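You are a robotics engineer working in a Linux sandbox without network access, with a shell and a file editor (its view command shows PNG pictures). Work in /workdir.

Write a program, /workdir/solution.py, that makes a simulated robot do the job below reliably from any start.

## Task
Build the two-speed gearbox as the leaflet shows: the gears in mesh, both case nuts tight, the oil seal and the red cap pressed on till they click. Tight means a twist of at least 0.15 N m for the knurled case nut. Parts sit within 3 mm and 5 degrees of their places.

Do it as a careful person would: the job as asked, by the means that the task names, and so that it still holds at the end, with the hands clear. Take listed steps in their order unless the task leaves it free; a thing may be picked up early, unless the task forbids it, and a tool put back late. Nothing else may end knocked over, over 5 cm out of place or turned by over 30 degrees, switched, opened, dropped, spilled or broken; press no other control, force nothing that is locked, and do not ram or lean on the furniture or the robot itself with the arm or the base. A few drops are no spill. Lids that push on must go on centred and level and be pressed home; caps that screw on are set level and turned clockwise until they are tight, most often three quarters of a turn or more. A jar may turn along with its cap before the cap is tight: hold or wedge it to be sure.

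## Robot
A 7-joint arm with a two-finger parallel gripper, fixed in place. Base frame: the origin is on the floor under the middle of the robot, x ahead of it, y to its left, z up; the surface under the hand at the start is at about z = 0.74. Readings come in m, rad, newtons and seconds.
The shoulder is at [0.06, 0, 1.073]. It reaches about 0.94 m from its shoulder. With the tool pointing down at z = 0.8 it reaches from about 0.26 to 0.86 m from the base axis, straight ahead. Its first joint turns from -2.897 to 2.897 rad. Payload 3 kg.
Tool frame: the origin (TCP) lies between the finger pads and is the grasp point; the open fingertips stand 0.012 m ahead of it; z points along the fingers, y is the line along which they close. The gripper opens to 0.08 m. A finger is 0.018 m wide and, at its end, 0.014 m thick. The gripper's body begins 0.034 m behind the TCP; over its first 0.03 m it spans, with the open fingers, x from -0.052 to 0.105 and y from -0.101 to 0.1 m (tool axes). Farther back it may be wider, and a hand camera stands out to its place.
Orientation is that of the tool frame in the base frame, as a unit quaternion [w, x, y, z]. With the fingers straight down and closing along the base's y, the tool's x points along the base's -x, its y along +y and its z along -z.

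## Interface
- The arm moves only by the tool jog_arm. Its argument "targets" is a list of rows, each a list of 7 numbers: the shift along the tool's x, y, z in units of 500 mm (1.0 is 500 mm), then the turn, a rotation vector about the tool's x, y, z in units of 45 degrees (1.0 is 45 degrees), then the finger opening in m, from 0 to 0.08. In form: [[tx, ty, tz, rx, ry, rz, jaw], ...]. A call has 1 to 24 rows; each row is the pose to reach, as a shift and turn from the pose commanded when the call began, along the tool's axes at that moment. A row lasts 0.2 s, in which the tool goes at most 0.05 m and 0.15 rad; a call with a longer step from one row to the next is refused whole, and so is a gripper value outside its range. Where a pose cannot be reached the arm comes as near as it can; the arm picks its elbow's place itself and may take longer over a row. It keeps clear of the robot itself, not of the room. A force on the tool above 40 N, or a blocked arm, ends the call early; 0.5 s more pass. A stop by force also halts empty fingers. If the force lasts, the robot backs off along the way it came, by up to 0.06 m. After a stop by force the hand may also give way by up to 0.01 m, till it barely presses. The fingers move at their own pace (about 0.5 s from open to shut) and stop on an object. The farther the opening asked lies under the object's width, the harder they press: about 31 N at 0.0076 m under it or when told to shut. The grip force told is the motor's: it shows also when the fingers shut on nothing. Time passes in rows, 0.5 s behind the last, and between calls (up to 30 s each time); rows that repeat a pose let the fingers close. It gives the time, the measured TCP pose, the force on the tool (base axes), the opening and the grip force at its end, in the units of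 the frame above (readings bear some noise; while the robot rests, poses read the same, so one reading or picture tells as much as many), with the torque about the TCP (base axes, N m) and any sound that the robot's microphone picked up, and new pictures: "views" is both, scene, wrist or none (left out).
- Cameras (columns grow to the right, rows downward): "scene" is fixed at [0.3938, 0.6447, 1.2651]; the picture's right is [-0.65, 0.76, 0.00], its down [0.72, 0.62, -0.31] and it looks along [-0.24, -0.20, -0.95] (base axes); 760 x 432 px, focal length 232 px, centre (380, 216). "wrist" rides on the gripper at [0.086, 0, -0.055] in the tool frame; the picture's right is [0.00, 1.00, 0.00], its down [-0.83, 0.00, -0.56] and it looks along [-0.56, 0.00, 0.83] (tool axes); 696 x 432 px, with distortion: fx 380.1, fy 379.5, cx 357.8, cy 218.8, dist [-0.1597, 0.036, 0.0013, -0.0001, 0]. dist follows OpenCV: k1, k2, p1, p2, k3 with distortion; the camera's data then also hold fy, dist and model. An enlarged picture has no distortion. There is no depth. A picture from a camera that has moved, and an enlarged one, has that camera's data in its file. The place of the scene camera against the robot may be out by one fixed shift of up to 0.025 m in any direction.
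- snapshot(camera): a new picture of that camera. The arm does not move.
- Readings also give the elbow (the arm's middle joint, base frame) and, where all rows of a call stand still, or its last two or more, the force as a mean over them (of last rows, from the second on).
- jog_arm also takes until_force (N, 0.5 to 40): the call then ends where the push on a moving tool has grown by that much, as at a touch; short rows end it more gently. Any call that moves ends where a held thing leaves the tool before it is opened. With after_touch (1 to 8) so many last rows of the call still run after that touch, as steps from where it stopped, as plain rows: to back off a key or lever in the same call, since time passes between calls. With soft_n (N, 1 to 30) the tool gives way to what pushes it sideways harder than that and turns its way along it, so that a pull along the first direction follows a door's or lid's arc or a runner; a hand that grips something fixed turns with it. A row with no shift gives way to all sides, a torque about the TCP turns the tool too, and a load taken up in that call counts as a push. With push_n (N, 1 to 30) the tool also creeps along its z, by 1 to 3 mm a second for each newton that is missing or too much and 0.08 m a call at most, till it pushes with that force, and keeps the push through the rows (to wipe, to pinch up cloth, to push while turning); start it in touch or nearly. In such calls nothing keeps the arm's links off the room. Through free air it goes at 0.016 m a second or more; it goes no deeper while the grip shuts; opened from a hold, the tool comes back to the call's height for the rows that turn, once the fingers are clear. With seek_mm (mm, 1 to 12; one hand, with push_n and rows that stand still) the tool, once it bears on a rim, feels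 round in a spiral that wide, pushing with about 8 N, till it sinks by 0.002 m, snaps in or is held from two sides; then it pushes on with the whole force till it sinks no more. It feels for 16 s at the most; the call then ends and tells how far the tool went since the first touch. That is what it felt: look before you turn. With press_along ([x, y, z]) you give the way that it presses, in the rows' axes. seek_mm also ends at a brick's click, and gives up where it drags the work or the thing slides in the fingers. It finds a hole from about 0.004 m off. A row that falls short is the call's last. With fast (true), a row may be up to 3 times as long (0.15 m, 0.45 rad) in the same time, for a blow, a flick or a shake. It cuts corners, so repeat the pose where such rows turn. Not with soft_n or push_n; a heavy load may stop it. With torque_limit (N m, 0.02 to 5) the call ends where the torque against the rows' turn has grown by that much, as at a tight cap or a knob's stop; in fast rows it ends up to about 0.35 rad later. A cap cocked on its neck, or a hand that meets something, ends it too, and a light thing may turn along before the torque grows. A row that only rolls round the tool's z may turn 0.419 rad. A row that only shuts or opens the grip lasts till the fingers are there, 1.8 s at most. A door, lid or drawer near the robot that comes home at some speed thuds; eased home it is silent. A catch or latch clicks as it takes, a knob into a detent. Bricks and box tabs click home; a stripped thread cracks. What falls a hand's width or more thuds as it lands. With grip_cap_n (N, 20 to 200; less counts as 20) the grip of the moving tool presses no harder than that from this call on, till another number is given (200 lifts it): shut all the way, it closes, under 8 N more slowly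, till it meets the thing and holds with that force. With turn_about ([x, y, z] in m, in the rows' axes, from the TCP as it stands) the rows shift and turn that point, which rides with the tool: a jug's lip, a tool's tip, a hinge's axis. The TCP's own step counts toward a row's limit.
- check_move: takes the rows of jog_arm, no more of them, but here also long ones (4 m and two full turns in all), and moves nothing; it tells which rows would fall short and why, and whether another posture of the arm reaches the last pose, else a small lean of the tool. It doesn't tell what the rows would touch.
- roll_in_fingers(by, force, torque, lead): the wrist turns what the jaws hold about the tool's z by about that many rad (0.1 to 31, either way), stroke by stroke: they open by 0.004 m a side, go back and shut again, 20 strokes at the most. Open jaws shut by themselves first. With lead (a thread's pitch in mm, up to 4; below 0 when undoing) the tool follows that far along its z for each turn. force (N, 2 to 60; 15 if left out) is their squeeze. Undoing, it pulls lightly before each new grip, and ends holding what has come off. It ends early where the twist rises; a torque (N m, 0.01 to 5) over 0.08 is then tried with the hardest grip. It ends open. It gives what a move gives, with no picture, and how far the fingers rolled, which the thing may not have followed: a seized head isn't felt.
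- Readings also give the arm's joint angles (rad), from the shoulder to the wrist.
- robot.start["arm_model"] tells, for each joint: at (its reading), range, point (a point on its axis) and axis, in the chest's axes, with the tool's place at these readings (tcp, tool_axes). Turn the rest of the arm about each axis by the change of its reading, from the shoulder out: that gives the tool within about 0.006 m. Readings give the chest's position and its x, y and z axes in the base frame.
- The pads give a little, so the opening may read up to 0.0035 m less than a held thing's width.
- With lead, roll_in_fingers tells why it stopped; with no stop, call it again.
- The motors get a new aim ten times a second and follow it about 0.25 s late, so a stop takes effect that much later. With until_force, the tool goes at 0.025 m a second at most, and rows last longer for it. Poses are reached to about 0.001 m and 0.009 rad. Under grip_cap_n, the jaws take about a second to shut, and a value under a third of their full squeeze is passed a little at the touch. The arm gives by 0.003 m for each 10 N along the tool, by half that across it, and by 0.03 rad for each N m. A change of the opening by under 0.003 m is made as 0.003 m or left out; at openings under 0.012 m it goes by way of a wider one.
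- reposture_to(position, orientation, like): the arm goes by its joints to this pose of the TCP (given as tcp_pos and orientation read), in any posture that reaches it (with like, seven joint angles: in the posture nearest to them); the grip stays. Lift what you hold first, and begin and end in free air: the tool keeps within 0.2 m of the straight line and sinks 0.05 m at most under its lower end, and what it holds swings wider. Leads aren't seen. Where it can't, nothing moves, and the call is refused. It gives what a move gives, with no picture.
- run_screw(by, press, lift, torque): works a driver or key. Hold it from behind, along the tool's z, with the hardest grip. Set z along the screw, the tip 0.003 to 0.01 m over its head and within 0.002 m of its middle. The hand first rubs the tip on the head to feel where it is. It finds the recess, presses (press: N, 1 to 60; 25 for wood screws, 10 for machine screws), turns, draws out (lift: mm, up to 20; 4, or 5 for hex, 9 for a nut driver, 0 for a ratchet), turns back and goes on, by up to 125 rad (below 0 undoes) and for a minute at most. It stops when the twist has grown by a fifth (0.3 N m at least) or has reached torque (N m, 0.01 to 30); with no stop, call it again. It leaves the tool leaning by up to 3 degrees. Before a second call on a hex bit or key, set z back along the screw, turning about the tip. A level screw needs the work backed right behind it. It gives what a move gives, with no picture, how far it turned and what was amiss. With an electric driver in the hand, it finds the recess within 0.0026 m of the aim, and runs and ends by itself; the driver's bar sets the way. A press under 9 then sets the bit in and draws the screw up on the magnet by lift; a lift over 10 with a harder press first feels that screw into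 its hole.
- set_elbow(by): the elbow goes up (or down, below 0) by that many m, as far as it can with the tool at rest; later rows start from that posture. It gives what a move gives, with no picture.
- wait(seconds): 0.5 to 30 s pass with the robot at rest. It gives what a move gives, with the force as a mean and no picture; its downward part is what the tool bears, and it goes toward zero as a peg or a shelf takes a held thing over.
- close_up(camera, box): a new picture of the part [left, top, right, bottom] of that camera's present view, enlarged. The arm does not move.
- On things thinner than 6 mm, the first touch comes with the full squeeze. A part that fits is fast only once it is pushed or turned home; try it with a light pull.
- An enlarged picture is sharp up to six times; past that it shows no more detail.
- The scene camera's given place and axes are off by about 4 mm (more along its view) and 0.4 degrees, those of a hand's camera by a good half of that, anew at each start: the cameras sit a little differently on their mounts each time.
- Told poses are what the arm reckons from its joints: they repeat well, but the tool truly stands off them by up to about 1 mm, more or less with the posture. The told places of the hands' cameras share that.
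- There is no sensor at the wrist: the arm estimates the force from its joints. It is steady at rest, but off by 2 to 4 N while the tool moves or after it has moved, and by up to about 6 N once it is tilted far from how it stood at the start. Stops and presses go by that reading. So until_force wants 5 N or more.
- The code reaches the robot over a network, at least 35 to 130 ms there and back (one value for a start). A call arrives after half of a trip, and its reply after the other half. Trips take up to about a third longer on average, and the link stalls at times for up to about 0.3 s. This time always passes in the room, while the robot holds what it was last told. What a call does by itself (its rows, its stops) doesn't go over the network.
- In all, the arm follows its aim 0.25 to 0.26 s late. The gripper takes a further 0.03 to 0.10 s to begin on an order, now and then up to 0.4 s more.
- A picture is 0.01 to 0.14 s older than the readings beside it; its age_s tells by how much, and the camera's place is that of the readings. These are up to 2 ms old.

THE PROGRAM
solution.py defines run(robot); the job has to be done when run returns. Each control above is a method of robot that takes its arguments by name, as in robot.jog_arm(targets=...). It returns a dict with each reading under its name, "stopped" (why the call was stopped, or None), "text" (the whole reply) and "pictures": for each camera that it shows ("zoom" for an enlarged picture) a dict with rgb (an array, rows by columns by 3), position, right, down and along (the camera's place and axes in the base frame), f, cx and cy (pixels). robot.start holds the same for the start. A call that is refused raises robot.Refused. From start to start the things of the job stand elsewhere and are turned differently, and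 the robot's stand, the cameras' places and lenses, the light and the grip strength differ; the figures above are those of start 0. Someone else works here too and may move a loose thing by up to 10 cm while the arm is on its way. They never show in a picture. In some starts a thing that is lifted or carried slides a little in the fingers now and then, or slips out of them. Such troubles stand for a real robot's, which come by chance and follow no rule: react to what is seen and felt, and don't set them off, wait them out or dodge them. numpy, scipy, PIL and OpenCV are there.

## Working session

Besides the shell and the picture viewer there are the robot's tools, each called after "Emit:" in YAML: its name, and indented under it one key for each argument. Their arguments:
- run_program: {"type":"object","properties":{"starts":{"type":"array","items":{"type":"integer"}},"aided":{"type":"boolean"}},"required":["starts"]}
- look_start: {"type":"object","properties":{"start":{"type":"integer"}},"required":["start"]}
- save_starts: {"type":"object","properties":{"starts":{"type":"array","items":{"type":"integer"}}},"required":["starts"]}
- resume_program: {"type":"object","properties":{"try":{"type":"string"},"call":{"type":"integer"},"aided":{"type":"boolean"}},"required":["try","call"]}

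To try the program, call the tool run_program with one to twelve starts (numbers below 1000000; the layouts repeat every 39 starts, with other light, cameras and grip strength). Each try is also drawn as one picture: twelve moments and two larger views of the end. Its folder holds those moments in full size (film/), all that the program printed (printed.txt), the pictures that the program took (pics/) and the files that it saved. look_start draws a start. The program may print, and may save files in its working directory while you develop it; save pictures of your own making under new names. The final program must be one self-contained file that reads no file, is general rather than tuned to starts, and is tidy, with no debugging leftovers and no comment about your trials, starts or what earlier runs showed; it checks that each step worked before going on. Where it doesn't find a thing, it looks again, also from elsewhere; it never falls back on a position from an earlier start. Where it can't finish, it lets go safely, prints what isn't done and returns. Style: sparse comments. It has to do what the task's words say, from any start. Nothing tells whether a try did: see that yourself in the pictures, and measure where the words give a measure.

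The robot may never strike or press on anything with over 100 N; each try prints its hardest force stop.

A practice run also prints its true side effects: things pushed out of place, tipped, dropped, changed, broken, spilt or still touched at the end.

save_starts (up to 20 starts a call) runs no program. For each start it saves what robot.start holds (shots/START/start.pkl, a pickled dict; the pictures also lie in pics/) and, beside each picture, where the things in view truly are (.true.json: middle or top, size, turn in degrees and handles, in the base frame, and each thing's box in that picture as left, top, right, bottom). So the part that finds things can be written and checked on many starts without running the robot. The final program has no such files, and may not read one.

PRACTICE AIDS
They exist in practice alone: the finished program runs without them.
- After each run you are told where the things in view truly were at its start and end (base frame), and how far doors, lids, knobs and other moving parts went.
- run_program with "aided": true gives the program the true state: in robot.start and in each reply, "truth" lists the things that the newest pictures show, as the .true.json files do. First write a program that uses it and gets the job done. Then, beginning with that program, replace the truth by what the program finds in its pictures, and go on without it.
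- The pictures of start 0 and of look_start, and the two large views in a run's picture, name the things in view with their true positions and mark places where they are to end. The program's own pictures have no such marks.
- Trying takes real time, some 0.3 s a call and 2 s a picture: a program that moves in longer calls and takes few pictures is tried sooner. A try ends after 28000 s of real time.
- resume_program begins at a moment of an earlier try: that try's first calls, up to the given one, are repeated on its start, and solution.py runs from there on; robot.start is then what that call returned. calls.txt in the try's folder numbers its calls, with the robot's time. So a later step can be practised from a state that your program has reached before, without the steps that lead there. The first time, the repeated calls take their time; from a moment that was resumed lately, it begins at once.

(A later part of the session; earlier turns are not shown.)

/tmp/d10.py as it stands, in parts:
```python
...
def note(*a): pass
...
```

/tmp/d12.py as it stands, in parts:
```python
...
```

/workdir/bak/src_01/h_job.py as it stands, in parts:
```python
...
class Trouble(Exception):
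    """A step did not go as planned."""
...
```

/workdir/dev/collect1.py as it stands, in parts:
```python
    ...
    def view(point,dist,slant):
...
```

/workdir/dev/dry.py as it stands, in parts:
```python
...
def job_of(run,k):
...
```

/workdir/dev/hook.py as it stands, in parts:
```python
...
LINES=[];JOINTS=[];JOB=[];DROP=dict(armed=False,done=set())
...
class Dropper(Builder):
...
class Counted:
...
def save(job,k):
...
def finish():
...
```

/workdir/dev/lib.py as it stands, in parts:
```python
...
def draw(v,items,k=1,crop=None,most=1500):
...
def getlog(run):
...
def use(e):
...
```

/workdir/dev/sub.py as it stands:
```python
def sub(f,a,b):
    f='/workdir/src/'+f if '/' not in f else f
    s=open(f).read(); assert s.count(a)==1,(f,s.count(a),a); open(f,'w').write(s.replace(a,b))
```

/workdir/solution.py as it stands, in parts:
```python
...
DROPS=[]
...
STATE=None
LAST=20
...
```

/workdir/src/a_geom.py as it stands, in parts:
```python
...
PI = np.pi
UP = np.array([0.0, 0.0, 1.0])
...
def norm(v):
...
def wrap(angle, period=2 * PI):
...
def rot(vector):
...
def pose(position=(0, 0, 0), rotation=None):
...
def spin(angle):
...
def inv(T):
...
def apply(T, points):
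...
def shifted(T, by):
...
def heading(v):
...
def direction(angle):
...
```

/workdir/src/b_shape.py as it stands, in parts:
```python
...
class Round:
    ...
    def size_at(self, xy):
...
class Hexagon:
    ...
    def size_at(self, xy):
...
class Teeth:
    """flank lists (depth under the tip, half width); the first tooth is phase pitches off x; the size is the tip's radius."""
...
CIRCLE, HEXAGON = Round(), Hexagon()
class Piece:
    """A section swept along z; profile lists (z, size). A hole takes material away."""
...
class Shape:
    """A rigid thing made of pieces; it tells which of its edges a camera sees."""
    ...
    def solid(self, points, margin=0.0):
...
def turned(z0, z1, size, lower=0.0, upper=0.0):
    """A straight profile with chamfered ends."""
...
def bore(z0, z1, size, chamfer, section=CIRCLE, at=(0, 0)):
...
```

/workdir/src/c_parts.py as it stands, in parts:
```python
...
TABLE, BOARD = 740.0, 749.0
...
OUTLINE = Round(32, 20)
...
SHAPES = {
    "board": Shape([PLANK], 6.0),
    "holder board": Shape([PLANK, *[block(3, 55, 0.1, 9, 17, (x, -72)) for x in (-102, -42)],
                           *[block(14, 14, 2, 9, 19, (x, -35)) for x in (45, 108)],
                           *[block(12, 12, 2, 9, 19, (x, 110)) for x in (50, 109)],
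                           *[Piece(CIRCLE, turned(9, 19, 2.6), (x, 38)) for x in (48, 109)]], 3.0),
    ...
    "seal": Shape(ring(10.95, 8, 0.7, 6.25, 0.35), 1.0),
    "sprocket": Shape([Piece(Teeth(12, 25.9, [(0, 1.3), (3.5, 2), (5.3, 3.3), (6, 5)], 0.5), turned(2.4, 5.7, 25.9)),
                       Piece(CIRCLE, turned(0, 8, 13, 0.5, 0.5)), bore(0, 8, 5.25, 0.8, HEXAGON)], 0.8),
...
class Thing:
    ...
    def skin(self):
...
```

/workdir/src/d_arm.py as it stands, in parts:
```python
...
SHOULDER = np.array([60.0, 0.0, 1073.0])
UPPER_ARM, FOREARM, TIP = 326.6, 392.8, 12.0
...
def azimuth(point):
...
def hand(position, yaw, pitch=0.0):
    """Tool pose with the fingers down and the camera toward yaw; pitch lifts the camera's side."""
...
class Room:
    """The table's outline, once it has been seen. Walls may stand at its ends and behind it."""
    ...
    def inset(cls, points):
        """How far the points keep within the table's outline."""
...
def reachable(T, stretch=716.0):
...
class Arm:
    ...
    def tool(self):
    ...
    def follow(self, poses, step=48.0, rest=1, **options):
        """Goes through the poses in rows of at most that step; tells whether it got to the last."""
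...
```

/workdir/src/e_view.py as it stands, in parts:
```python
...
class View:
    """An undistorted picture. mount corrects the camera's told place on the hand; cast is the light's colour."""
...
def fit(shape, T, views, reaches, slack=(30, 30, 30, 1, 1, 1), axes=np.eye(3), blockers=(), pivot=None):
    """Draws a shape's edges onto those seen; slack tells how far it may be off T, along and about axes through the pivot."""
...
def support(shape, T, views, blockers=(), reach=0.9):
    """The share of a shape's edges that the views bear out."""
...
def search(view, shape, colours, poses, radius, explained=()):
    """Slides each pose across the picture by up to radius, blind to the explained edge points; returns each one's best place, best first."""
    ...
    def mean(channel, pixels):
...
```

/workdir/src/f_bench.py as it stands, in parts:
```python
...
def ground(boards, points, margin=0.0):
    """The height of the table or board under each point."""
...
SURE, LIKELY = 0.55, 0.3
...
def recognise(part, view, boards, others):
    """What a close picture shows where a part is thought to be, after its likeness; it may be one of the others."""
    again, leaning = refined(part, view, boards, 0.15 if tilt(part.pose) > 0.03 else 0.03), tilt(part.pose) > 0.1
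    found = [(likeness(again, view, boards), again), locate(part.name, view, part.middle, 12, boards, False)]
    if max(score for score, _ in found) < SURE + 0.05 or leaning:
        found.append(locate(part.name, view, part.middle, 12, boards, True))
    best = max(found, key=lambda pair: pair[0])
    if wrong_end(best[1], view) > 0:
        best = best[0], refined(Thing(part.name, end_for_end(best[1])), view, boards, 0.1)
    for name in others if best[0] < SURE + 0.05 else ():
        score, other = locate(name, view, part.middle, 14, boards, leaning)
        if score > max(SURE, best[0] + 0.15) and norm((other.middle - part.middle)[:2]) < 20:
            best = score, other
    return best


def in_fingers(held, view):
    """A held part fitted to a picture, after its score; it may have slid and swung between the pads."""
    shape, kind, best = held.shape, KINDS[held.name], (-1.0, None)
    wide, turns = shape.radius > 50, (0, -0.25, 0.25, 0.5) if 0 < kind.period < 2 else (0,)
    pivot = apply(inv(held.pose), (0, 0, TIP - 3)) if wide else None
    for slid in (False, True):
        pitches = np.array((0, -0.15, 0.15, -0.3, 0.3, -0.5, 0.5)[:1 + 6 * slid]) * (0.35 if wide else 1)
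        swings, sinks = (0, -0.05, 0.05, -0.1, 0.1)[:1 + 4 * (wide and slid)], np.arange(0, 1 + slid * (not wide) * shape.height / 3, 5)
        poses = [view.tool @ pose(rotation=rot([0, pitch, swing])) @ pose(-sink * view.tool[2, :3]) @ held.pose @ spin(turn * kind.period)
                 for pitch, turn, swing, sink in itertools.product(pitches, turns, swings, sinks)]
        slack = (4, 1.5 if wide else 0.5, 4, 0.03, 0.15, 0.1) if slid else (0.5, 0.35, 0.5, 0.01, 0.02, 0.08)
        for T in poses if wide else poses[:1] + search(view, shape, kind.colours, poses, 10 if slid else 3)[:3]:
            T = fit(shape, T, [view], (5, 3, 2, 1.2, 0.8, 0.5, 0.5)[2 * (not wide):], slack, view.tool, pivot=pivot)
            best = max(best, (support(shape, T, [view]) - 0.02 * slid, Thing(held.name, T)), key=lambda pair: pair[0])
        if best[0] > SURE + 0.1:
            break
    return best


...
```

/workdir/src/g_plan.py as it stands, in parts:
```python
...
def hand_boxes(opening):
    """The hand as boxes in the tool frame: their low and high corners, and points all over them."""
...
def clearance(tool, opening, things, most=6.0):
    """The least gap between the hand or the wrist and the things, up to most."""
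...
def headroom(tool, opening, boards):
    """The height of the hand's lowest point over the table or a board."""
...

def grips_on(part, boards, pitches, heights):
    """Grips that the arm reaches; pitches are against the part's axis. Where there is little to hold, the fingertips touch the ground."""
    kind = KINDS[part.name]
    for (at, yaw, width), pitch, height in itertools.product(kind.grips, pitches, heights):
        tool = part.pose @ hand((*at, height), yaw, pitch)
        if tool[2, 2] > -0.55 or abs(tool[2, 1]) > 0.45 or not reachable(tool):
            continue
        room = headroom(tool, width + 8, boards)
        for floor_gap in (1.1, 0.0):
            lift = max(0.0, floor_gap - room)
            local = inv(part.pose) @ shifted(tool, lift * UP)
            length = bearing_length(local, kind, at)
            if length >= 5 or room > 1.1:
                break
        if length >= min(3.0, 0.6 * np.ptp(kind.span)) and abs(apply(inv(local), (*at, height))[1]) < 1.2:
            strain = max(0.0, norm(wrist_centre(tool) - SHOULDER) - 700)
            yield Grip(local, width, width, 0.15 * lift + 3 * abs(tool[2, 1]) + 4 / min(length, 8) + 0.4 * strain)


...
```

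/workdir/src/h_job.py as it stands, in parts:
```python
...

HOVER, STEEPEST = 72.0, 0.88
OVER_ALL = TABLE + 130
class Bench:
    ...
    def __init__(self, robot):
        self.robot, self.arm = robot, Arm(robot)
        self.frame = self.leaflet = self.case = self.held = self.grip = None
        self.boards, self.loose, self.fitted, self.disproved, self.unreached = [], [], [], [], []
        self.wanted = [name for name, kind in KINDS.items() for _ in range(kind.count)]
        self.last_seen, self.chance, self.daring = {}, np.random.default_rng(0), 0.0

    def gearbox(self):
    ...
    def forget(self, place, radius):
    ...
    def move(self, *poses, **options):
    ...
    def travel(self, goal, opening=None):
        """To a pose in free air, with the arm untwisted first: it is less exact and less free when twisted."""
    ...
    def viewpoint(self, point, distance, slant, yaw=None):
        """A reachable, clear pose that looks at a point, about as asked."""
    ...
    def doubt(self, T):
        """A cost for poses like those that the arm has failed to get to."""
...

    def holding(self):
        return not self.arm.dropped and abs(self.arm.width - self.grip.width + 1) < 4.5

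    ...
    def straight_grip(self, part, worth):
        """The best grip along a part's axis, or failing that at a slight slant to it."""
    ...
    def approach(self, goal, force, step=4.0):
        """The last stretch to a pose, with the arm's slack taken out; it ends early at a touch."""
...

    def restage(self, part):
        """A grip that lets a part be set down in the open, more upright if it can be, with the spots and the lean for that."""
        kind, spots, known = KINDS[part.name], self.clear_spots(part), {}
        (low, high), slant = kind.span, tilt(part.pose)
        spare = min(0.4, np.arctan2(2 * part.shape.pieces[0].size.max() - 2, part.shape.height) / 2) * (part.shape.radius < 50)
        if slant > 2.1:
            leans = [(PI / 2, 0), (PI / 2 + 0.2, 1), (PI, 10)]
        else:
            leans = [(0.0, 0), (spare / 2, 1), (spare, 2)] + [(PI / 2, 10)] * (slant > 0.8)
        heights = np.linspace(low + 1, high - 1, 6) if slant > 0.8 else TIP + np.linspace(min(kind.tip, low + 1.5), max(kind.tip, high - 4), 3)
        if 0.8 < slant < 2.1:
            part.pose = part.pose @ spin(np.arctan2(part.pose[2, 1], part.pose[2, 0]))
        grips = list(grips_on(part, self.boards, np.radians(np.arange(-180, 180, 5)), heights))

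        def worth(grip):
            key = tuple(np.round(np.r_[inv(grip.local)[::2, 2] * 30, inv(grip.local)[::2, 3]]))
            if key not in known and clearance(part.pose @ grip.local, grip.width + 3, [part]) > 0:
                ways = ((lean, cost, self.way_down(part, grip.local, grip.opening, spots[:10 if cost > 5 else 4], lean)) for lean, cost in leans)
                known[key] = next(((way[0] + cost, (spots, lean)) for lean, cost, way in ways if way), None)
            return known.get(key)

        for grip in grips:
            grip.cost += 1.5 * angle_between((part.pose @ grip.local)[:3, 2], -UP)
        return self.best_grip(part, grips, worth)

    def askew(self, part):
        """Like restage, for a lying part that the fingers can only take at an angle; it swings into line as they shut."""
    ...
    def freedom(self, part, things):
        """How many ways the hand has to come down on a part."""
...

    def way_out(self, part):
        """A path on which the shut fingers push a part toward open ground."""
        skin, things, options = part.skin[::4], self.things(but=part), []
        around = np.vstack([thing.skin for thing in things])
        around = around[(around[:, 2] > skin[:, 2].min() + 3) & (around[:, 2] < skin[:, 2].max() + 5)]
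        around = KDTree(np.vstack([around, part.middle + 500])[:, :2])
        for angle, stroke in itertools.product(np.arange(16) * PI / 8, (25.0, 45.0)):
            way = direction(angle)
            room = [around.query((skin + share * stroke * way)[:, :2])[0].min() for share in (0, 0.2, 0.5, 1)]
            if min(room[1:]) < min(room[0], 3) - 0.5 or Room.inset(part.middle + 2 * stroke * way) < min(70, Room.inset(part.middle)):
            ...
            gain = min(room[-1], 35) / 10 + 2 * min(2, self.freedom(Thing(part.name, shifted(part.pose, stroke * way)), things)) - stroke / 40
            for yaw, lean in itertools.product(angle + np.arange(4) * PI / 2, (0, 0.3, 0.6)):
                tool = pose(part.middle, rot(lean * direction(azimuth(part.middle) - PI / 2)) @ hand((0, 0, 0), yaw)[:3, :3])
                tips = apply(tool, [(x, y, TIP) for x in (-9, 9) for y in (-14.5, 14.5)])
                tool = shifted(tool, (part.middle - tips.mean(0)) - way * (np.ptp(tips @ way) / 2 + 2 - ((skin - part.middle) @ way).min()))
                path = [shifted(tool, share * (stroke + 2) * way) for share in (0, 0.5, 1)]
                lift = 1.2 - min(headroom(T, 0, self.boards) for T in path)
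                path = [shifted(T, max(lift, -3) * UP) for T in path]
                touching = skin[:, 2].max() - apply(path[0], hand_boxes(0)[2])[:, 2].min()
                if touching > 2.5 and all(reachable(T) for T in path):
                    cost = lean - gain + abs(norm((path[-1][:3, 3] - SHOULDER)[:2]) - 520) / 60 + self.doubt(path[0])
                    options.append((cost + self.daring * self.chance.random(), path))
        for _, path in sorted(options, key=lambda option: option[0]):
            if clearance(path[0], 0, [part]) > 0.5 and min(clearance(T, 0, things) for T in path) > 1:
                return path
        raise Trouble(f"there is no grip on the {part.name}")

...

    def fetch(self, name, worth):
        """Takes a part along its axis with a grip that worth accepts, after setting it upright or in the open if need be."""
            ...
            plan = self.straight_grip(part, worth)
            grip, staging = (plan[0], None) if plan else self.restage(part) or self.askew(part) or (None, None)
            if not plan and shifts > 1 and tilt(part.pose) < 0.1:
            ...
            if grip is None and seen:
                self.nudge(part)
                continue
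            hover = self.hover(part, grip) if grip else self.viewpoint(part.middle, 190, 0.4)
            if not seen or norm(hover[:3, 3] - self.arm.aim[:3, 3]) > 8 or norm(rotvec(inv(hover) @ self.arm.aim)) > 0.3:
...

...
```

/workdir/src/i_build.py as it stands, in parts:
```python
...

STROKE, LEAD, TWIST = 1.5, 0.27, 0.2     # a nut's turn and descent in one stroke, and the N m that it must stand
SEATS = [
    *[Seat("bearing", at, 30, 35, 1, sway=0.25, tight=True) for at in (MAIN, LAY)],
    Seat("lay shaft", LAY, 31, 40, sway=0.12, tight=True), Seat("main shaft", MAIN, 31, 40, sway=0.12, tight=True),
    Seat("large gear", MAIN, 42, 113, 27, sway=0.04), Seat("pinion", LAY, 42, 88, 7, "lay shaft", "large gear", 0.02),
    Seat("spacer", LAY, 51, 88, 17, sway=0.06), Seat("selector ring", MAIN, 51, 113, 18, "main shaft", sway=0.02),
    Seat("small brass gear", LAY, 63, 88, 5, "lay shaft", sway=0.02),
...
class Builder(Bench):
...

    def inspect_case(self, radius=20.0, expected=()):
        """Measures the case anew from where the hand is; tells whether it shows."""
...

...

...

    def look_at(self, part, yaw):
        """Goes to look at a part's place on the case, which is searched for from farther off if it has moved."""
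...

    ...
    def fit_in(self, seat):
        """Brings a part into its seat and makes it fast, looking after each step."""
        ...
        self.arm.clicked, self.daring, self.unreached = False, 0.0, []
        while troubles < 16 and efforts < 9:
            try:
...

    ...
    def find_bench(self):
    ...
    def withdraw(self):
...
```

View /workdir/v/m1.png

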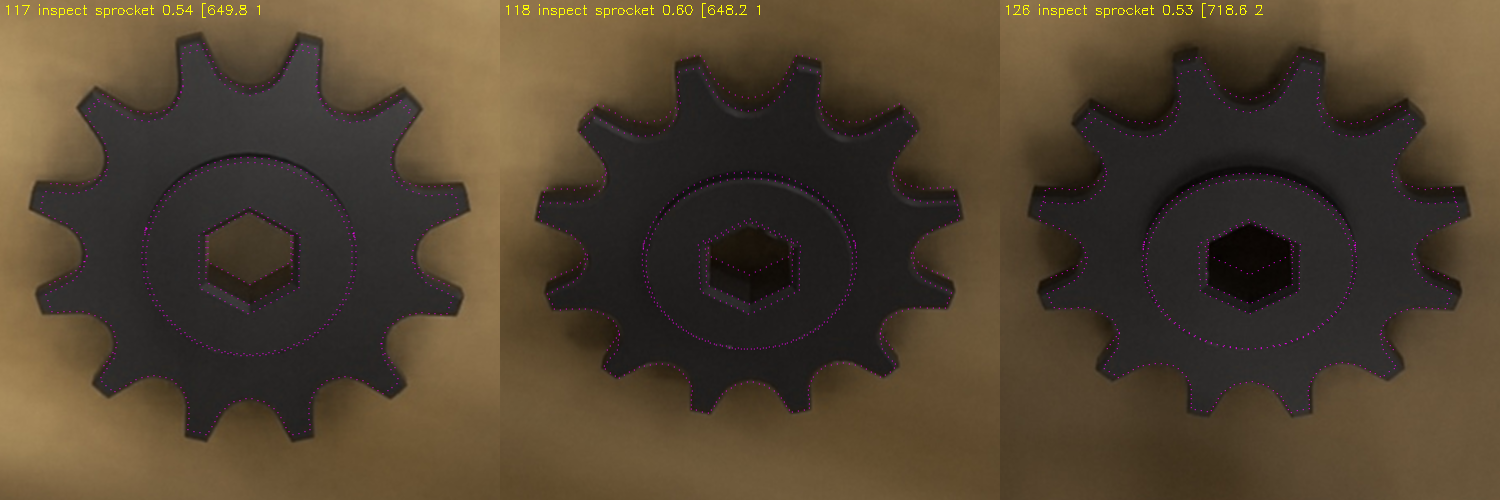

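```bash
cd /workdir; cat > /tmp/d13.py <<'EOF'
exec(open('/workdir/dev/lib.py').read())
L=getlog('037_start15'); sh=SHAPES['main shaft']; ims=[]
for i in (16,18):
    e=L[i]; v=use(e); res=[]
    for dz in range(-6,24,3):
     for dx in (-6,-3,0,3,6):
      for turn in (0,.25,.5,.75):
        T=fit(sh,v.tool@pose((dx,0,0))@inv(hand((0,0,58+dz),0))@spin(turn),[v],(2,1.2,.8,.5,.5),(4,.5,4,.03,.15,.1),v.tool); res.append((support(sh,T,[v]),dz,dx,T))
    res.sort(key=lambda r:-r[0])
    for s,dz,dx,T in res[:4]: print(round(s,2),dz,dx,(inv(v.tool)@T)[:3,2:].T.ravel())
    ims.append(draw(v,[(sh,res[0][3])],2,(apply(res[0][3],(0,0,45)),38,520),2500))
cv2.imwrite('/workdir/v/m1.png',np.hstack(ims)[...,::-1])
EOF
python3 /tmp/d13.py; sed -n '/^class Teeth/,/^class /p' src/b_shape.py | head -30
```

```text
0.61 18 -3 [ 0.01  0.   -1.   -0.74 -0.45 73.25]
0.59 15 0 [ 0.02  0.   -1.   -0.57 -0.4  73.1 ]
0.59 18 -3 [ 0.01  0.   -1.   -0.74 -0.33 73.26]
0.59 15 0 [ 0.01  0.   -1.   -0.62 -0.35 73.15]
0.64 18 -3 [ 0.01 -0.   -1.   -0.65 -0.27 73.37]
0.64 15 0 [ 0.01  0.   -1.   -0.6  -0.28 73.31]
0.61 15 0 [ 0.01 -0.   -1.   -0.64 -0.15 73.27]
0.61 18 -3 [ 0.01 -0.   -1.   -0.68 -0.15 73.38]
class Teeth:
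    """flank lists (depth under the tip, half width); the first tooth is phase pitches off x; the size is the tip's radius."""

    def __init__(self, count, tip, flank, phase=0.0):
        self.count, self.first = count, phase * 2 * PI / count
        depth, width = np.array(flank, float).T
        self.depth, self.angle = depth, np.arcsin(width / (tip - depth))

    def size_at(self, xy):
        off = np.abs(wrap(np.arctan2(xy[..., 1], xy[..., 0]) - self.first, 2 * PI / self.count))
        return np.linalg.norm(xy, axis=-1) + np.interp(off, self.angle, self.depth)

    def outline(self, size):
        angles = (np.r_[-self.angle[::-1], self.angle] + self.first + np.arange(self.count)[:, None] * 2 * PI / self.count).ravel()
        radii = np.tile(size - np.r_[self.depth[::-1], self.depth], self.count)
        return np.c_[radii * np.cos(angles), radii * np.sin(angles)]

    def uprights(self, size, eye):
        return []


CIRCLE, HEXAGON = Round(), Hexagon()


class Piece:
```

```bash
cd /workdir; cat > /tmp/e5.py <<'EOF'
exec(open('/workdir/dev/sub.py').read())
s=open('/workdir/src/f_bench.py').read()
a=s.index('    for slid in (False, True):'); b=s.index('    return best\n\n\ndef end_for_end')
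s=s[:a]+'''    for slid, sink in [(False, 0)] + [(True, sink) for sink in np.arange(0, 1 + (not wide) * shape.height / 3, 4)]:
        pitches = np.array((0, -0.15, 0.15, -0.3, 0.3, -0.5, 0.5)[:1 + 6 * slid]) * (0.35 if wide else 1)
        poses = [view.tool @ pose(rotation=rot([0, pitch, swing])) @ pose(-sink * view.tool[2, :3]) @ held.pose @ spin(turn * kind.period)
                 for pitch in pitches for turn in turns for swing in (0, -0.05, 0.05, -0.1, 0.1)[:1 + 4 * (wide and slid)]]
        slack = (4, 1.5 if wide else 0.5, 4, 0.03, 0.15, 0.1) if slid else (0.5, 0.35, 0.5, 0.01, 0.02, 0.08)
        for T in poses if wide else poses[:1] + search(view, shape, kind.colours, poses, 10 if slid else 3)[:3]:
            T = fit(shape, T, [view], (5, 3, 2, 1.2, 0.8, 0.5, 0.5)[2 * (not wide):], slack, view.tool, pivot=pivot)
            best = max(best, (support(shape, T, [view]) - 0.02 * slid, Thing(held.name, T)), key=lambda pair: pair[0])
        if best[0] > SURE + 0.1:
            break
'''+s[b:]
open('/workdir/src/f_bench.py','w').write(s)
EOF
python3 /tmp/e5.py; grep -n "^LIKELY\|SURE =" src/*.py; python3 /tmp/d12.py 2>&1 | head -3; cat > /tmp/d14.py <<'EOF'
exec(open('/workdir/dev/lib.py').read())
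from scipy.optimize import minimize
data=[]
for run in ('037_start14','037_start28','037_start7','037_start11','036_start2','036_start9'):
    for e in getlog(run):
        if e['name']=='sprocket' and e['pose'][2,2]>.995:
            m=e['pose'][2,3]
            if abs(m-749)<.5: data.append((e,0))
            elif m>850: data.append((e,1))
data=data[::2][:9]; print(len(data),[k for _,k in data])
views=[use(e) for e,_ in data]
def shape(p):
    R,w0,w1,w2,D,z0,z1,h=p
    return Shape([Piece(Teeth(12,R,[(0,w0),(D*3.5/6,w1),(D*5.3/6,w2),(D,5)],0.5),turned(z0,z1,R)),Piece(CIRCLE,turned(0,8,h,.5,.5)),bore(0,8,5.25,.8,HEXAGON)],3)
def score(p):
    sh=shape(p);t=0
    for (e,k),v in zip(data,views):
        View.mount,View.cast=e['mount'],e['cast']
        T=fit(sh,e['pose'],[v],(1,.7,.5),(2,2,.5 if k else .1,.002,.002,.05)); t+=support(sh,T,[v],reach=.6)
    return t/len(data)
p=np.array([25.9,1.3,2,3.3,6,2.4,5.7,13]); best=score(p); print(best)
for st in (.3,.3,.15):
    for i in range(8):
        for sg in (1,-1):
            while True:
                q=p.copy();q[i]+=sg*st;s=score(q)
                if s>best+1e-3: p,best=q,s
                else: break
    print(p,best,flush=True)
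EOF
timeout 500 python3 /tmp/d14.py
```

```text
0.59 [ 0.01  0.   -1.   -0.62 -0.49 73.15] 1.4
0.59 [ 0.01  0.   -1.   -0.46 -0.32 73.19] 1.4
0.62 [ 0.01  0.   -1.   -0.62 -0.28 73.34] 1.4
9 [0, 0, 0, 1, 0, 0, 1, 0, 1]
0.5289763870287755
[26.2  1.3  2.   2.7  6.   2.1  5.7 13. ] 0.543890183711457
[26.2  1.3  2.   2.7  6.   2.1  5.7 13. ] 0.543890183711457
[26.05  1.3   2.    2.85  6.    2.1   5.7  13.  ] 0.5537640197763796
```

```bash
cd /workdir; python3 - <<'EOF'
exec(open('/workdir/dev/sub.py').read())
sub('c_parts.py','Teeth(12, 25.9, [(0, 1.3), (3.5, 2), (5.3, 3.3), (6, 5)], 0.5), turned(2.4, 5.7, 25.9))','Teeth(12, 26.1, [(0, 1.3), (3.5, 2), (5.3, 2.9), (6, 5)], 0.5), turned(2.2, 5.7, 26.1))')
EOF
cat > dev/t_map.py <<'EOF'
# t_map.py RUN STATE NAME [step]: what the planner does with an upright part round the case
exec(open('/workdir/dev/dry.py').read())
import multiprocessing as mp
run,k,name=sys.argv[1],int(sys.argv[2]),sys.argv[3]; step=int(sys.argv[4]) if len(sys.argv)>4 else 20
job=job_of(run,k); job.loose=[]
def one(xy):
    p=apply(job.case.pose,(*xy,0)); sh=SHAPES[name]
    ring=p+np.array([direction(a) for a in np.arange(12)*PI/6])*(sh.radius+1)
    g=ground(job.boards,ring)
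    plate=np.maximum(np.abs(apply(inv(job.case.pose),ring)[:,:2])-(80,75),0).max(1)==0
    body=OUTLINE.size_at(np.array(xy,float))<33+sh.radius
    if body or np.ptp(g)>1 or (plate.any() and not plate.all()): return ' '
    part=Thing(name,pose((*p[:2],TABLE+12 if plate.all() else g[0]),spin(.3))); job.loose=[part]
    if clearance(hand(part.middle,0),0,[job.leaflet])<0 and job.leaflet.shape.solid(apply(inv(job.leaflet.pose),part.skin)).any(): return ' '
    if job.straight_grip(part,lambda g:(0,None)): return '.'
    if job.restage(part): return 'r'
    try: job.way_out(part); return 'n'
    except Trouble: return 'X'
xs=np.arange(-160,161,step);ys=np.arange(160,-161,-step)
with mp.Pool(2) as pool:
    for y in ys: print('%5d'%y,' '.join(pool.map(one,[(x,y) for x in xs])),flush=True)
EOF
time timeout 570 python3 dev/t_map.py 037_start20 17 seal 20
```

```text
  160                 X X X X X r r r r
  140 . . . . . . X X X X n . . . . . .
  120 . . . . . r X X . . . . . .      
  100 . . . . . X X X X X X . . r   . .
   80 . . . .                   .   . .
   60 . . . .   r           .   r   . .
   40 . . . r                   r   . .
   20 . . . r                   r   . .
    0   . . r                   r   . .
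  -20   . . r                   r   . .
  -40   . . r                   r   . .
  -60     . .   r           r   .   . .
  -80 .   . .                   .   . .
 -100 .   . . . . . . . . . . . .   . .
 -120 .   . . . . . . . . . . . .   . .
 -140 . .   . . . . . . . . . . .   . .
 -160 . .   . . . . . . . . . . .   . .
real	1m46.046s
user	2m47.028s
sys	0m0.425s
```

```bash
cd /workdir; cat > /tmp/e6.py <<'EOF'
exec(open('/workdir/dev/sub.py').read())
sub('g_plan.py','def grips_on(part, boards, pitches, heights):','def grips_on(part, boards, pitches, heights, shifts=(0,)):')
sub('g_plan.py','''    for (at, yaw, width), pitch, height in itertools.product(kind.grips, pitches, heights):
        tool = part.pose @ hand((*at, height), yaw, pitch)''','''    for (at, yaw, width), pitch, height, shift in itertools.product(kind.grips, pitches, heights, shifts):
        tool = part.pose @ hand((*at, height), yaw, pitch) @ pose((shift, 0, 0))''')
sub('h_job.py','    def restage(self, part):','    def restage(self, part, shifts=(0,)):')
sub('h_job.py','np.radians(np.arange(-180, 180, 5)), heights))','np.radians(np.arange(-180, 180, 5)), heights, shifts))')
sub('h_job.py','self.restage(part) or self.askew(part) or (None, None)','self.restage(part) or self.askew(part) or self.restage(part, (-6.5, 6.5)) or (None, None)')
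sub('h_job.py','''            for yaw, lean in itertools.product(angle + np.arange(4) * PI / 2, (0, 0.3, 0.6)):
                tool = pose(part.middle, rot(lean * direction(azimuth(part.middle) - PI / 2)) @ hand((0, 0, 0), yaw)[:3, :3])
                tips = apply(tool, [(x, y, TIP) for x in (-9, 9) for y in (-14.5, 14.5)])
                tool = shifted(tool, (part.middle - tips.mean(0)) - way * (np.ptp(tips @ way) / 2 + 2 - ((skin - part.middle) @ way).min()))
                path = [shifted(tool, share * (stroke + 2) * way) for share in (0, 0.5, 1)]
                lift = 1.2 - min(headroom(T, 0, self.boards) for T in path)
                path = [shifted(T, max(lift, -3) * UP) for T in path]
                touching = skin[:, 2].max() - apply(path[0], hand_boxes(0)[2])[:, 2].min()
                if touching > 2.5 and all(reachable(T) for T in path):
                    cost = lean - gain + abs(norm((path[-1][:3, 3] - SHOULDER)[:2]) - 520) / 60 + self.doubt(path[0])
                    options.append((cost + self.daring * self.chance.random(), path))
        for _, path in sorted(options, key=lambda option: option[0]):
            if clearance(path[0], 0, [part]) > 0.5 and min(clearance(T, 0, things) for T in path) > 1:
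                return path
''','''            cost = abs(norm((part.middle + stroke * way - SHOULDER)[:2]) - 520) / 60 - gain + self.daring * self.chance.random()
            options += [(cost + abs(lean) + abs(aside) / 4, angle, stroke, angle + turn, lean, aside) for turn in np.arange(4) * PI / 2
                        for lean in (0, 0.3, 0.6, -0.1, -0.25, -0.5) for aside in (0, 7, -7, 13, -13)]
        for _, angle, stroke, yaw, lean, aside in sorted(options):
            way = direction(angle)
            tool = pose(part.middle, rot(lean * direction(azimuth(part.middle) - PI / 2)) @ hand((0, 0, 0), yaw)[:3, :3])
            tips = apply(tool, [(x, y, TIP) for x in (-9, 9) for y in (-14.5, 14.5)])
            behind = np.ptp(tips @ way) / 2 + 2 - ((skin - part.middle) @ way).min()
            tool = shifted(tool, part.middle - tips.mean(0) - behind * way + aside * direction(angle + PI / 2))
            path = [shifted(tool, share * (stroke + 2) * way) for share in (0, 0.5, 1)]
            if all(reachable(T) for T in path) and not self.doubt(path[0]):
                lift = max(-3, 1.2 - min(headroom(T, 0, self.boards) for T in path))
                path = [shifted(T, lift * UP) for T in path]
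                touching = skin[:, 2].max() - apply(path[0], hand_boxes(0)[2])[:, 2].min()
                if touching > 2.5 and all(clearance(T, 0, things) > 1 for T in path) and clearance(path[0], 0, [part]) > 0.5:
                    return path
''')
sub('/workdir/dev/t_map.py',"    try:","    if job.restage(part,(-6.5,6.5)): return 'o'\n    try:")
sub('/workdir/dev/t_map.py',"xs=np.arange(-160,161,step);ys=np.arange(160,-161,-step)","xs=np.arange(-80,81,step);ys=eval(sys.argv[5])")
EOF
python3 /tmp/e6.py; time timeout 570 python3 dev/t_map.py 037_start20 17 seal 20 "(150,135,120,101,94,88,63.5)"
```

```text
  150 X X X X X n n . .
  135 . . X X n o o . .
  120 . r n n . . . . .
  101 . X X X X X X . .
   94 . X X X X X X o .
   88 o X X X X X X n .
   63                  
real	2m56.180s
user	5m23.973s
sys	0m0.625s
```

```bash
cd /workdir; cat > /tmp/e7.py <<'EOF'
exec(open('/workdir/dev/sub.py').read())
s=open('/workdir/src/h_job.py').read()
a=s.index('    def way_out(self, part):'); b=s.index('    def fetch(self, name, worth):')
s=s[:a]+'''    def push_path(self, moved, others, angle, stroke, yaw, lean, aside, rise):
        """The path on which the shut fingers push the moved things, their tips so high over the ground; None if it isn't clear."""
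        way, middle, skin = direction(angle), moved[0].middle, moved[0].skin[moved[0].skin[:, 2] > TABLE + rise]
        tool = pose(middle, rot(lean * direction(azimuth(middle) - PI / 2)) @ hand((0, 0, 0), yaw)[:3, :3])
        tips = apply(tool, [(x, y, TIP) for x in (-9, 9) for y in (-14.5, 14.5)])
        behind = np.ptp(tips @ way) / 2 + 2 - ((skin - middle) @ way).min()
        tool = shifted(tool, middle - tips.mean(0) - behind * way + aside * direction(angle + PI / 2))
        path = [shifted(tool, share * (stroke + 2) * way) for share in (0, 0.5, 1)]
        lift = max(-3, rise - min(headroom(T, 0, self.boards) for T in path))
        path = [shifted(T, lift * UP) for T in path]
        touching = skin[:, 2].max() - apply(path[0], hand_boxes(0)[2])[:, 2].min() > 2.5
        if touching and all(reachable(T) for T in path) and not self.doubt(path[0]) and clearance(path[0], 0, moved) > 0.5:
            return path if all(clearance(T, 0, others) > 1 for T in path) else None
        return None

    def way_out(self, part):
        """A path that pushes a part toward open ground, or None."""
        skin, things, options = part.skin[::4], self.things(but=part), []
        around = np.vstack([thing.skin for thing in things])
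        around = around[(around[:, 2] > skin[:, 2].min() + 3) & (around[:, 2] < skin[:, 2].max() + 5)]
        around = KDTree(np.vstack([around, part.middle + 500])[:, :2])
        for angle, stroke in itertools.product(np.arange(16) * PI / 8, (25.0, 45.0)):
            way = direction(angle)
            room = [around.query((skin + share * stroke * way)[:, :2])[0].min() for share in (0, 0.2, 0.5, 1)]
            if min(room[1:]) < min(room[0], 3) - 0.5 or Room.inset(part.middle + 2 * stroke * way) < min(70, Room.inset(part.middle)):
                continue
            gain = min(room[-1], 35) / 10 + 2 * min(2, self.freedom(Thing(part.name, shifted(part.pose, stroke * way)), things)) - stroke / 40
            cost = abs(norm((part.middle + stroke * way - SHOULDER)[:2]) - 520) / 60 - gain + self.daring * self.chance.random()
            options += [(cost + abs(lean) + abs(aside) / 4, angle, stroke, angle + turn, lean, aside)
                        for turn, lean, aside in itertools.product(np.arange(4) * PI / 2, (0, 0.3, 0.6, -0.2, -0.5), (0, 9, -9))]
        return next(filter(None, (self.push_path([part], things, *option[1:], 1.2) for option in sorted(options))), None)

    def way_to_make_room(self, part):
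        """A path that pushes the gearbox a little way off a part that is hemmed in beside it, or None."""
        away, others = self.case.middle - part.middle, [self.leaflet] + self.boards + self.loose
        angle = heading(away) + wrap(heading(self.case.pose[:3, 0]) - heading(away), PI / 2)
        if self.shoved or norm(away[:2]) > 190 or Room.inset(self.case.skin + SHOVE * direction(angle)) < 5:
            return None
        stances = itertools.product((36, 42, 54, 66), (0, 0.2, 0.4), angle + np.arange(8) * PI / 4)
        return next(filter(None, (self.push_path(self.gearbox(), others, angle, SHOVE, yaw, lean, 0, rise) for rise, lean, yaw in stances)), None)

    def push(self, path, force):
        """Pushes along a path with the shut fingers; returns how far they went."""
        self.travel(shifted(path[0], 40 * UP), 0)
        if self.approach(path[0], 8):
            self.arm.follow(path[1:], 3, until_force=force)
        else:
            self.unreached.append(path[0])
        gone = (self.arm.aim - path[0])[:3, 3] * (1, 1, 0)
        note("push", np.round(gone), self.arm.reply["ft_force"])
        self.move(shifted(self.arm.aim, -0.1 * gone), shifted(self.arm.aim, 45 * UP), step=10)
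        return gone

    def nudge(self, part):
        """Gets a part that offers no grip into the open."""
        if path := self.way_out(part):
            place = part.middle + self.push(path, 12)
            self.forget(part.middle, 0)
            self.last_seen[part.name] = place
        elif path := self.way_to_make_room(part):
            self.shoved, self.case.pose = True, shifted(self.case.pose, 0.93 * self.push(path, 30))
            self.travel(self.viewpoint(self.case.middle, 300, 0.3), 80)
            self.inspect_case(40.0)
        else:
            raise Trouble(f"there is no grip on the {part.name}")

'''+s[b:]
t=open('/workdir/src/i_build.py').read()
a=t.index('    def inspect_case('); b=t.index('    def look_at(')
block=t[a:b]; open('/workdir/src/i_build.py','w').write(t[:a]+t[b:])
s=s.replace('    def holding(self):',block+'    def holding(self):')
s=s.replace('HOVER, STEEPEST = 72.0, 0.88','HOVER, STEEPEST, SHOVE = 72.0, 0.88, 34.0')
s=s.replace('''        self.last_seen, self.chance, self.daring = {}, np.random.default_rng(0), 0.0''','''        self.last_seen, self.chance, self.daring, self.shoved = {}, np.random.default_rng(0), 0.0, False''')
s=s.replace('''                self.nudge(part)
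                continue''','''                self.nudge(part)
                seen = False
                continue''')
open('/workdir/src/h_job.py','w').write(s)
sub('/workdir/dev/t_map.py',"""    try: job.way_out(part); return 'n'
    except Trouble: return 'X'""","""    return 'n' if job.way_out(part) else 's' if job.way_to_make_room(part) else 'X'""")
EOF
python3 /tmp/e7.py; time timeout 570 python3 dev/t_map.py 037_start20 17 seal 40 "(150,135,120,101,88)"; cat dev/main1.py | head -80; cat mk.py
```

```text
  150 s s s s .
  135 . s n o .
  120 . s . . .
  101 . s s s .
   88 o s s s .
def run(robot):
    import traceback
    job=Dropper(Counted(robot));k0=0;JOB.append(job)
    try:
        if STATE: d=pickle.loads(STATE);load(job,d);k0=d['k']
        else: job.find_bench()
        for k in range(k0,LAST):
            save(job,k);job.fit_in(SEATS[k])
        save(job,LAST)
    except Exception: LINES.append(traceback.format_exc()[-900:])
    last=LINES[-1][-100:].strip().splitlines()[-1]
    if LAST==20: job.withdraw()
    finish();print(last,'|',len([l for l in LINES if 'TROUBLE' in l]),'troubles')
# [DROPS=0,1,2 SPAN=.1,1] mk.py main LAST [state]
import sys,glob,pickle,os
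main,last=sys.argv[1],int(sys.argv[2]);state=open(sys.argv[3],'rb').read() if len(sys.argv)>3 else None
if state: print('resume at call',pickle.loads(state)['call'])
extra='DROPS=[%s]\nSPAN=(%s)\n'%(os.environ.get('DROPS',''),os.environ.get('SPAN','.1,1'))
open('solution.py','w').write(''.join(open(f).read() for f in sorted(glob.glob('src/*.py')))+open('dev/hook.py').read()+extra+f'STATE={state!r}\nLAST={last}\n'+open(f'dev/{main}.py').read())
real	1m5.828s
user	1m50.023s
sys	0m0.292s
```

```bash
cd /workdir; sed -n '/class Dropper/,$p' dev/hook.py; sed -n '/^def save/,/^class/p' dev/hook.py | head -30
```

```text
class Dropper(Builder):
    def line_up(s,seat):
        key=SEATS.index(seat);DROP['armed']=key in DROPS and key not in DROP['done'];DROP['key']=key
        return super().line_up(seat)
def dropping(r,k):
    rows=[list(x) for x in k['targets']]
    if len(rows)<6: return None
    DROP['armed']=False;DROP['done'].add(DROP['key']);rng=np.random.default_rng([DROP['key'],int(abs(rows[-1][0])*1e6)])
    n=int(np.clip(rng.uniform(*SPAN)*len(rows),1,len(rows)-1));rows=rows[:n+1];rows[-2][6]=rows[-1][6]=min(.08,JOB[0].arm.width/1000+.012)
    r.jog_arm(targets=rows);out=dict(r.jog_arm(targets=[[0]*7]));CALLS[0]+=1
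    out['stopped']='EMULATED in row %d of %d: the held thing left the tool'%(n,len(k['targets']));out['text']=out['stopped'];return out
class Counted:
    def __init__(s,r): s.r=r;s.start=r.start;s.Refused=r.Refused
    def __getattr__(s,n):
        f=getattr(s.r,n)
        def g(**k):
            CALLS[0]+=1;r=(n=='jog_arm' and DROP['armed'] and dropping(s.r,k)) or f(**k)
            if 'joint angles' in r: JOINTS.append([CALLS[0]]+list(r['joint angles'])+list(r['tcp_pos'])+list(r['orientation']))
            x=[l for l in r["text"].splitlines() if any(w in l.lower() for w in("sound","heard","click","thud","crack","reach","slid","left"))];st=str(r.get("stopped")).replace("the force on the tool changed by as much as was asked; the commanded pose now lies on the row's line, as far along as the tool got","touch")
            if x or (r.get('stopped') and n!='check_move'): LINES.append('%d   [%s] %s'%(CALLS[0],n,' | '.join(x+[st])[:260]))
            return r
        return g
def save(job,k):
    P=lambda t:(t.name,t.pose)
    pickle.dump(dict(room=(Room.table,Room.half),frame=job.frame,leaflet=P(job.leaflet),case=P(job.case),boards=[P(t) for t in job.boards],loose=[P(t) for t in job.loose],fitted=[P(t) for t in job.fitted],wanted=job.wanted,aim=job.arm.aim,jaw=job.arm.jaw,mount=View.mount,cast=View.cast,last_seen=job.last_seen,k=k,call=CALLS[0]),open('state%02d.pkl'%k,'wb'))
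    LINES.append('%d ==== state %d %s t=%.0f cpu=%.0f'%(CALLS[0],k,SEATS[k].name if k<len(SEATS) else '',job.arm.reply['time_s'],time.process_time()))
def load(job,d):
    Room.table,Room.half=d.get('room',(d['frame']@pose((5,85,0)),np.array([590,340.])));job.frame=d['frame'];job.leaflet=Thing(*d['leaflet']);job.case=Thing(*d['case']);job.wanted=d['wanted'];job.last_seen=d.get('last_seen',{})
    job.boards,job.loose,job.fitted=([Thing(*t) for t in d[k]] for k in('boards','loose','fitted'))
    job.arm.aim,job.arm.jaw,View.mount,View.cast=job.arm.tool if d['aim'] is None else d['aim'],d['jaw'],d['mount'],d['cast'];CALLS[0]=d['call']
def finish():
    import resource;LINES.insert(0,'rss %d'%(resource.getrusage(0).ru_maxrss/1e3));np.save('joints.npy',np.array(JOINTS))
    pickle.dump(LOG,open('log.pkl','wb'));open('lines.txt','w').write('\n'.join(LINES)+'\n')
def save(job,k):
    P=lambda t:(t.name,t.pose)
    pickle.dump(dict(room=(Room.table,Room.half),frame=job.frame,leaflet=P(job.leaflet),case=P(job.case),boards=[P(t) for t in job.boards],loose=[P(t) for t in job.loose],fitted=[P(t) for t in job.fitted],wanted=job.wanted,aim=job.arm.aim,jaw=job.arm.jaw,mount=View.mount,cast=View.cast,last_seen=job.last_seen,k=k,call=CALLS[0]),open('state%02d.pkl'%k,'wb'))
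    LINES.append('%d ==== state %d %s t=%.0f cpu=%.0f'%(CALLS[0],k,SEATS[k].name if k<len(SEATS) else '',job.arm.reply['time_s'],time.process_time()))
def load(job,d):
    Room.table,Room.half=d.get('room',(d['frame']@pose((5,85,0)),np.array([590,340.])));job.frame=d['frame'];job.leaflet=Thing(*d['leaflet']);job.case=Thing(*d['case']);job.wanted=d['wanted'];job.last_seen=d.get('last_seen',{})
    job.boards,job.loose,job.fitted=([Thing(*t) for t in d[k]] for k in('boards','loose','fitted'))
    job.arm.aim,job.arm.jaw,View.mount,View.cast=job.arm.tool if d['aim'] is None else d['aim'],d['jaw'],d['mount'],d['cast'];CALLS[0]=d['call']
def finish():
    import resource;LINES.insert(0,'rss %d'%(resource.getrusage(0).ru_maxrss/1e3));np.save('joints.npy',np.array(JOINTS))
    pickle.dump(LOG,open('log.pkl','wb'));open('lines.txt','w').write('\n'.join(LINES)+'\n')
```

```bash
cd /workdir; python3 - <<'EOF'
exec(open('/workdir/dev/sub.py').read())
sub('i_build.py','while troubles < 16 and efforts < 9:','while troubles < PATIENCE and efforts < 9:')
sub('i_build.py','STROKE, LEAD, TWIST =','PATIENCE = 16\nSTROKE, LEAD, TWIST =')
open('/workdir/dev/main2.py','w').write('''PATIENCE=7
def run(robot):
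    import traceback
    job=Dropper(Counted(robot));JOB.append(job);failed=[]
    rng=np.random.default_rng(int(abs(np.sum(robot.start['tcp_pos']))*1e6))
    DROPS[:]=[*rng.choice(range(15),4,replace=False),*rng.choice(range(15,20),2,replace=False)];LINES.append('drops %s'%sorted(map(int,DROPS)))
    try:
        job.find_bench()
        for k in range(LAST):
            save(job,k)
            if k==17 and rng.random()<.5:
                path=job.way_to_make_room(Thing('seal',pose(job.case.middle+100*direction(azimuth(job.case.middle)))))
                if path:
                    job.case.pose=shifted(job.case.pose,.93*job.push(path,30));job.travel(job.viewpoint(job.case.middle,300,.3),80);job.inspect_case(40.)
            try: job.fit_in(SEATS[k])
            except Trouble as t:
                failed.append(k);LINES.append('FAILED %s'%t)
                if k not in (6,10,11,12,13,15,16,17,18,19): raise
        save(job,LAST)
    except Exception: LINES.append(traceback.format_exc()[-900:])
    last=LINES[-1][-100:].strip().splitlines()[-1]
    job.withdraw()
    finish();print(last,'|',len([l for l in LINES if 'TROUBLE' in l]),'troubles; failed',failed)
''')
EOF
python3 dev/lint.py; SPAN=.5,1 python3 mk.py main2 20; cp -r src bak/src_05
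```

```text
no attr NORMALS 129
unused run
```

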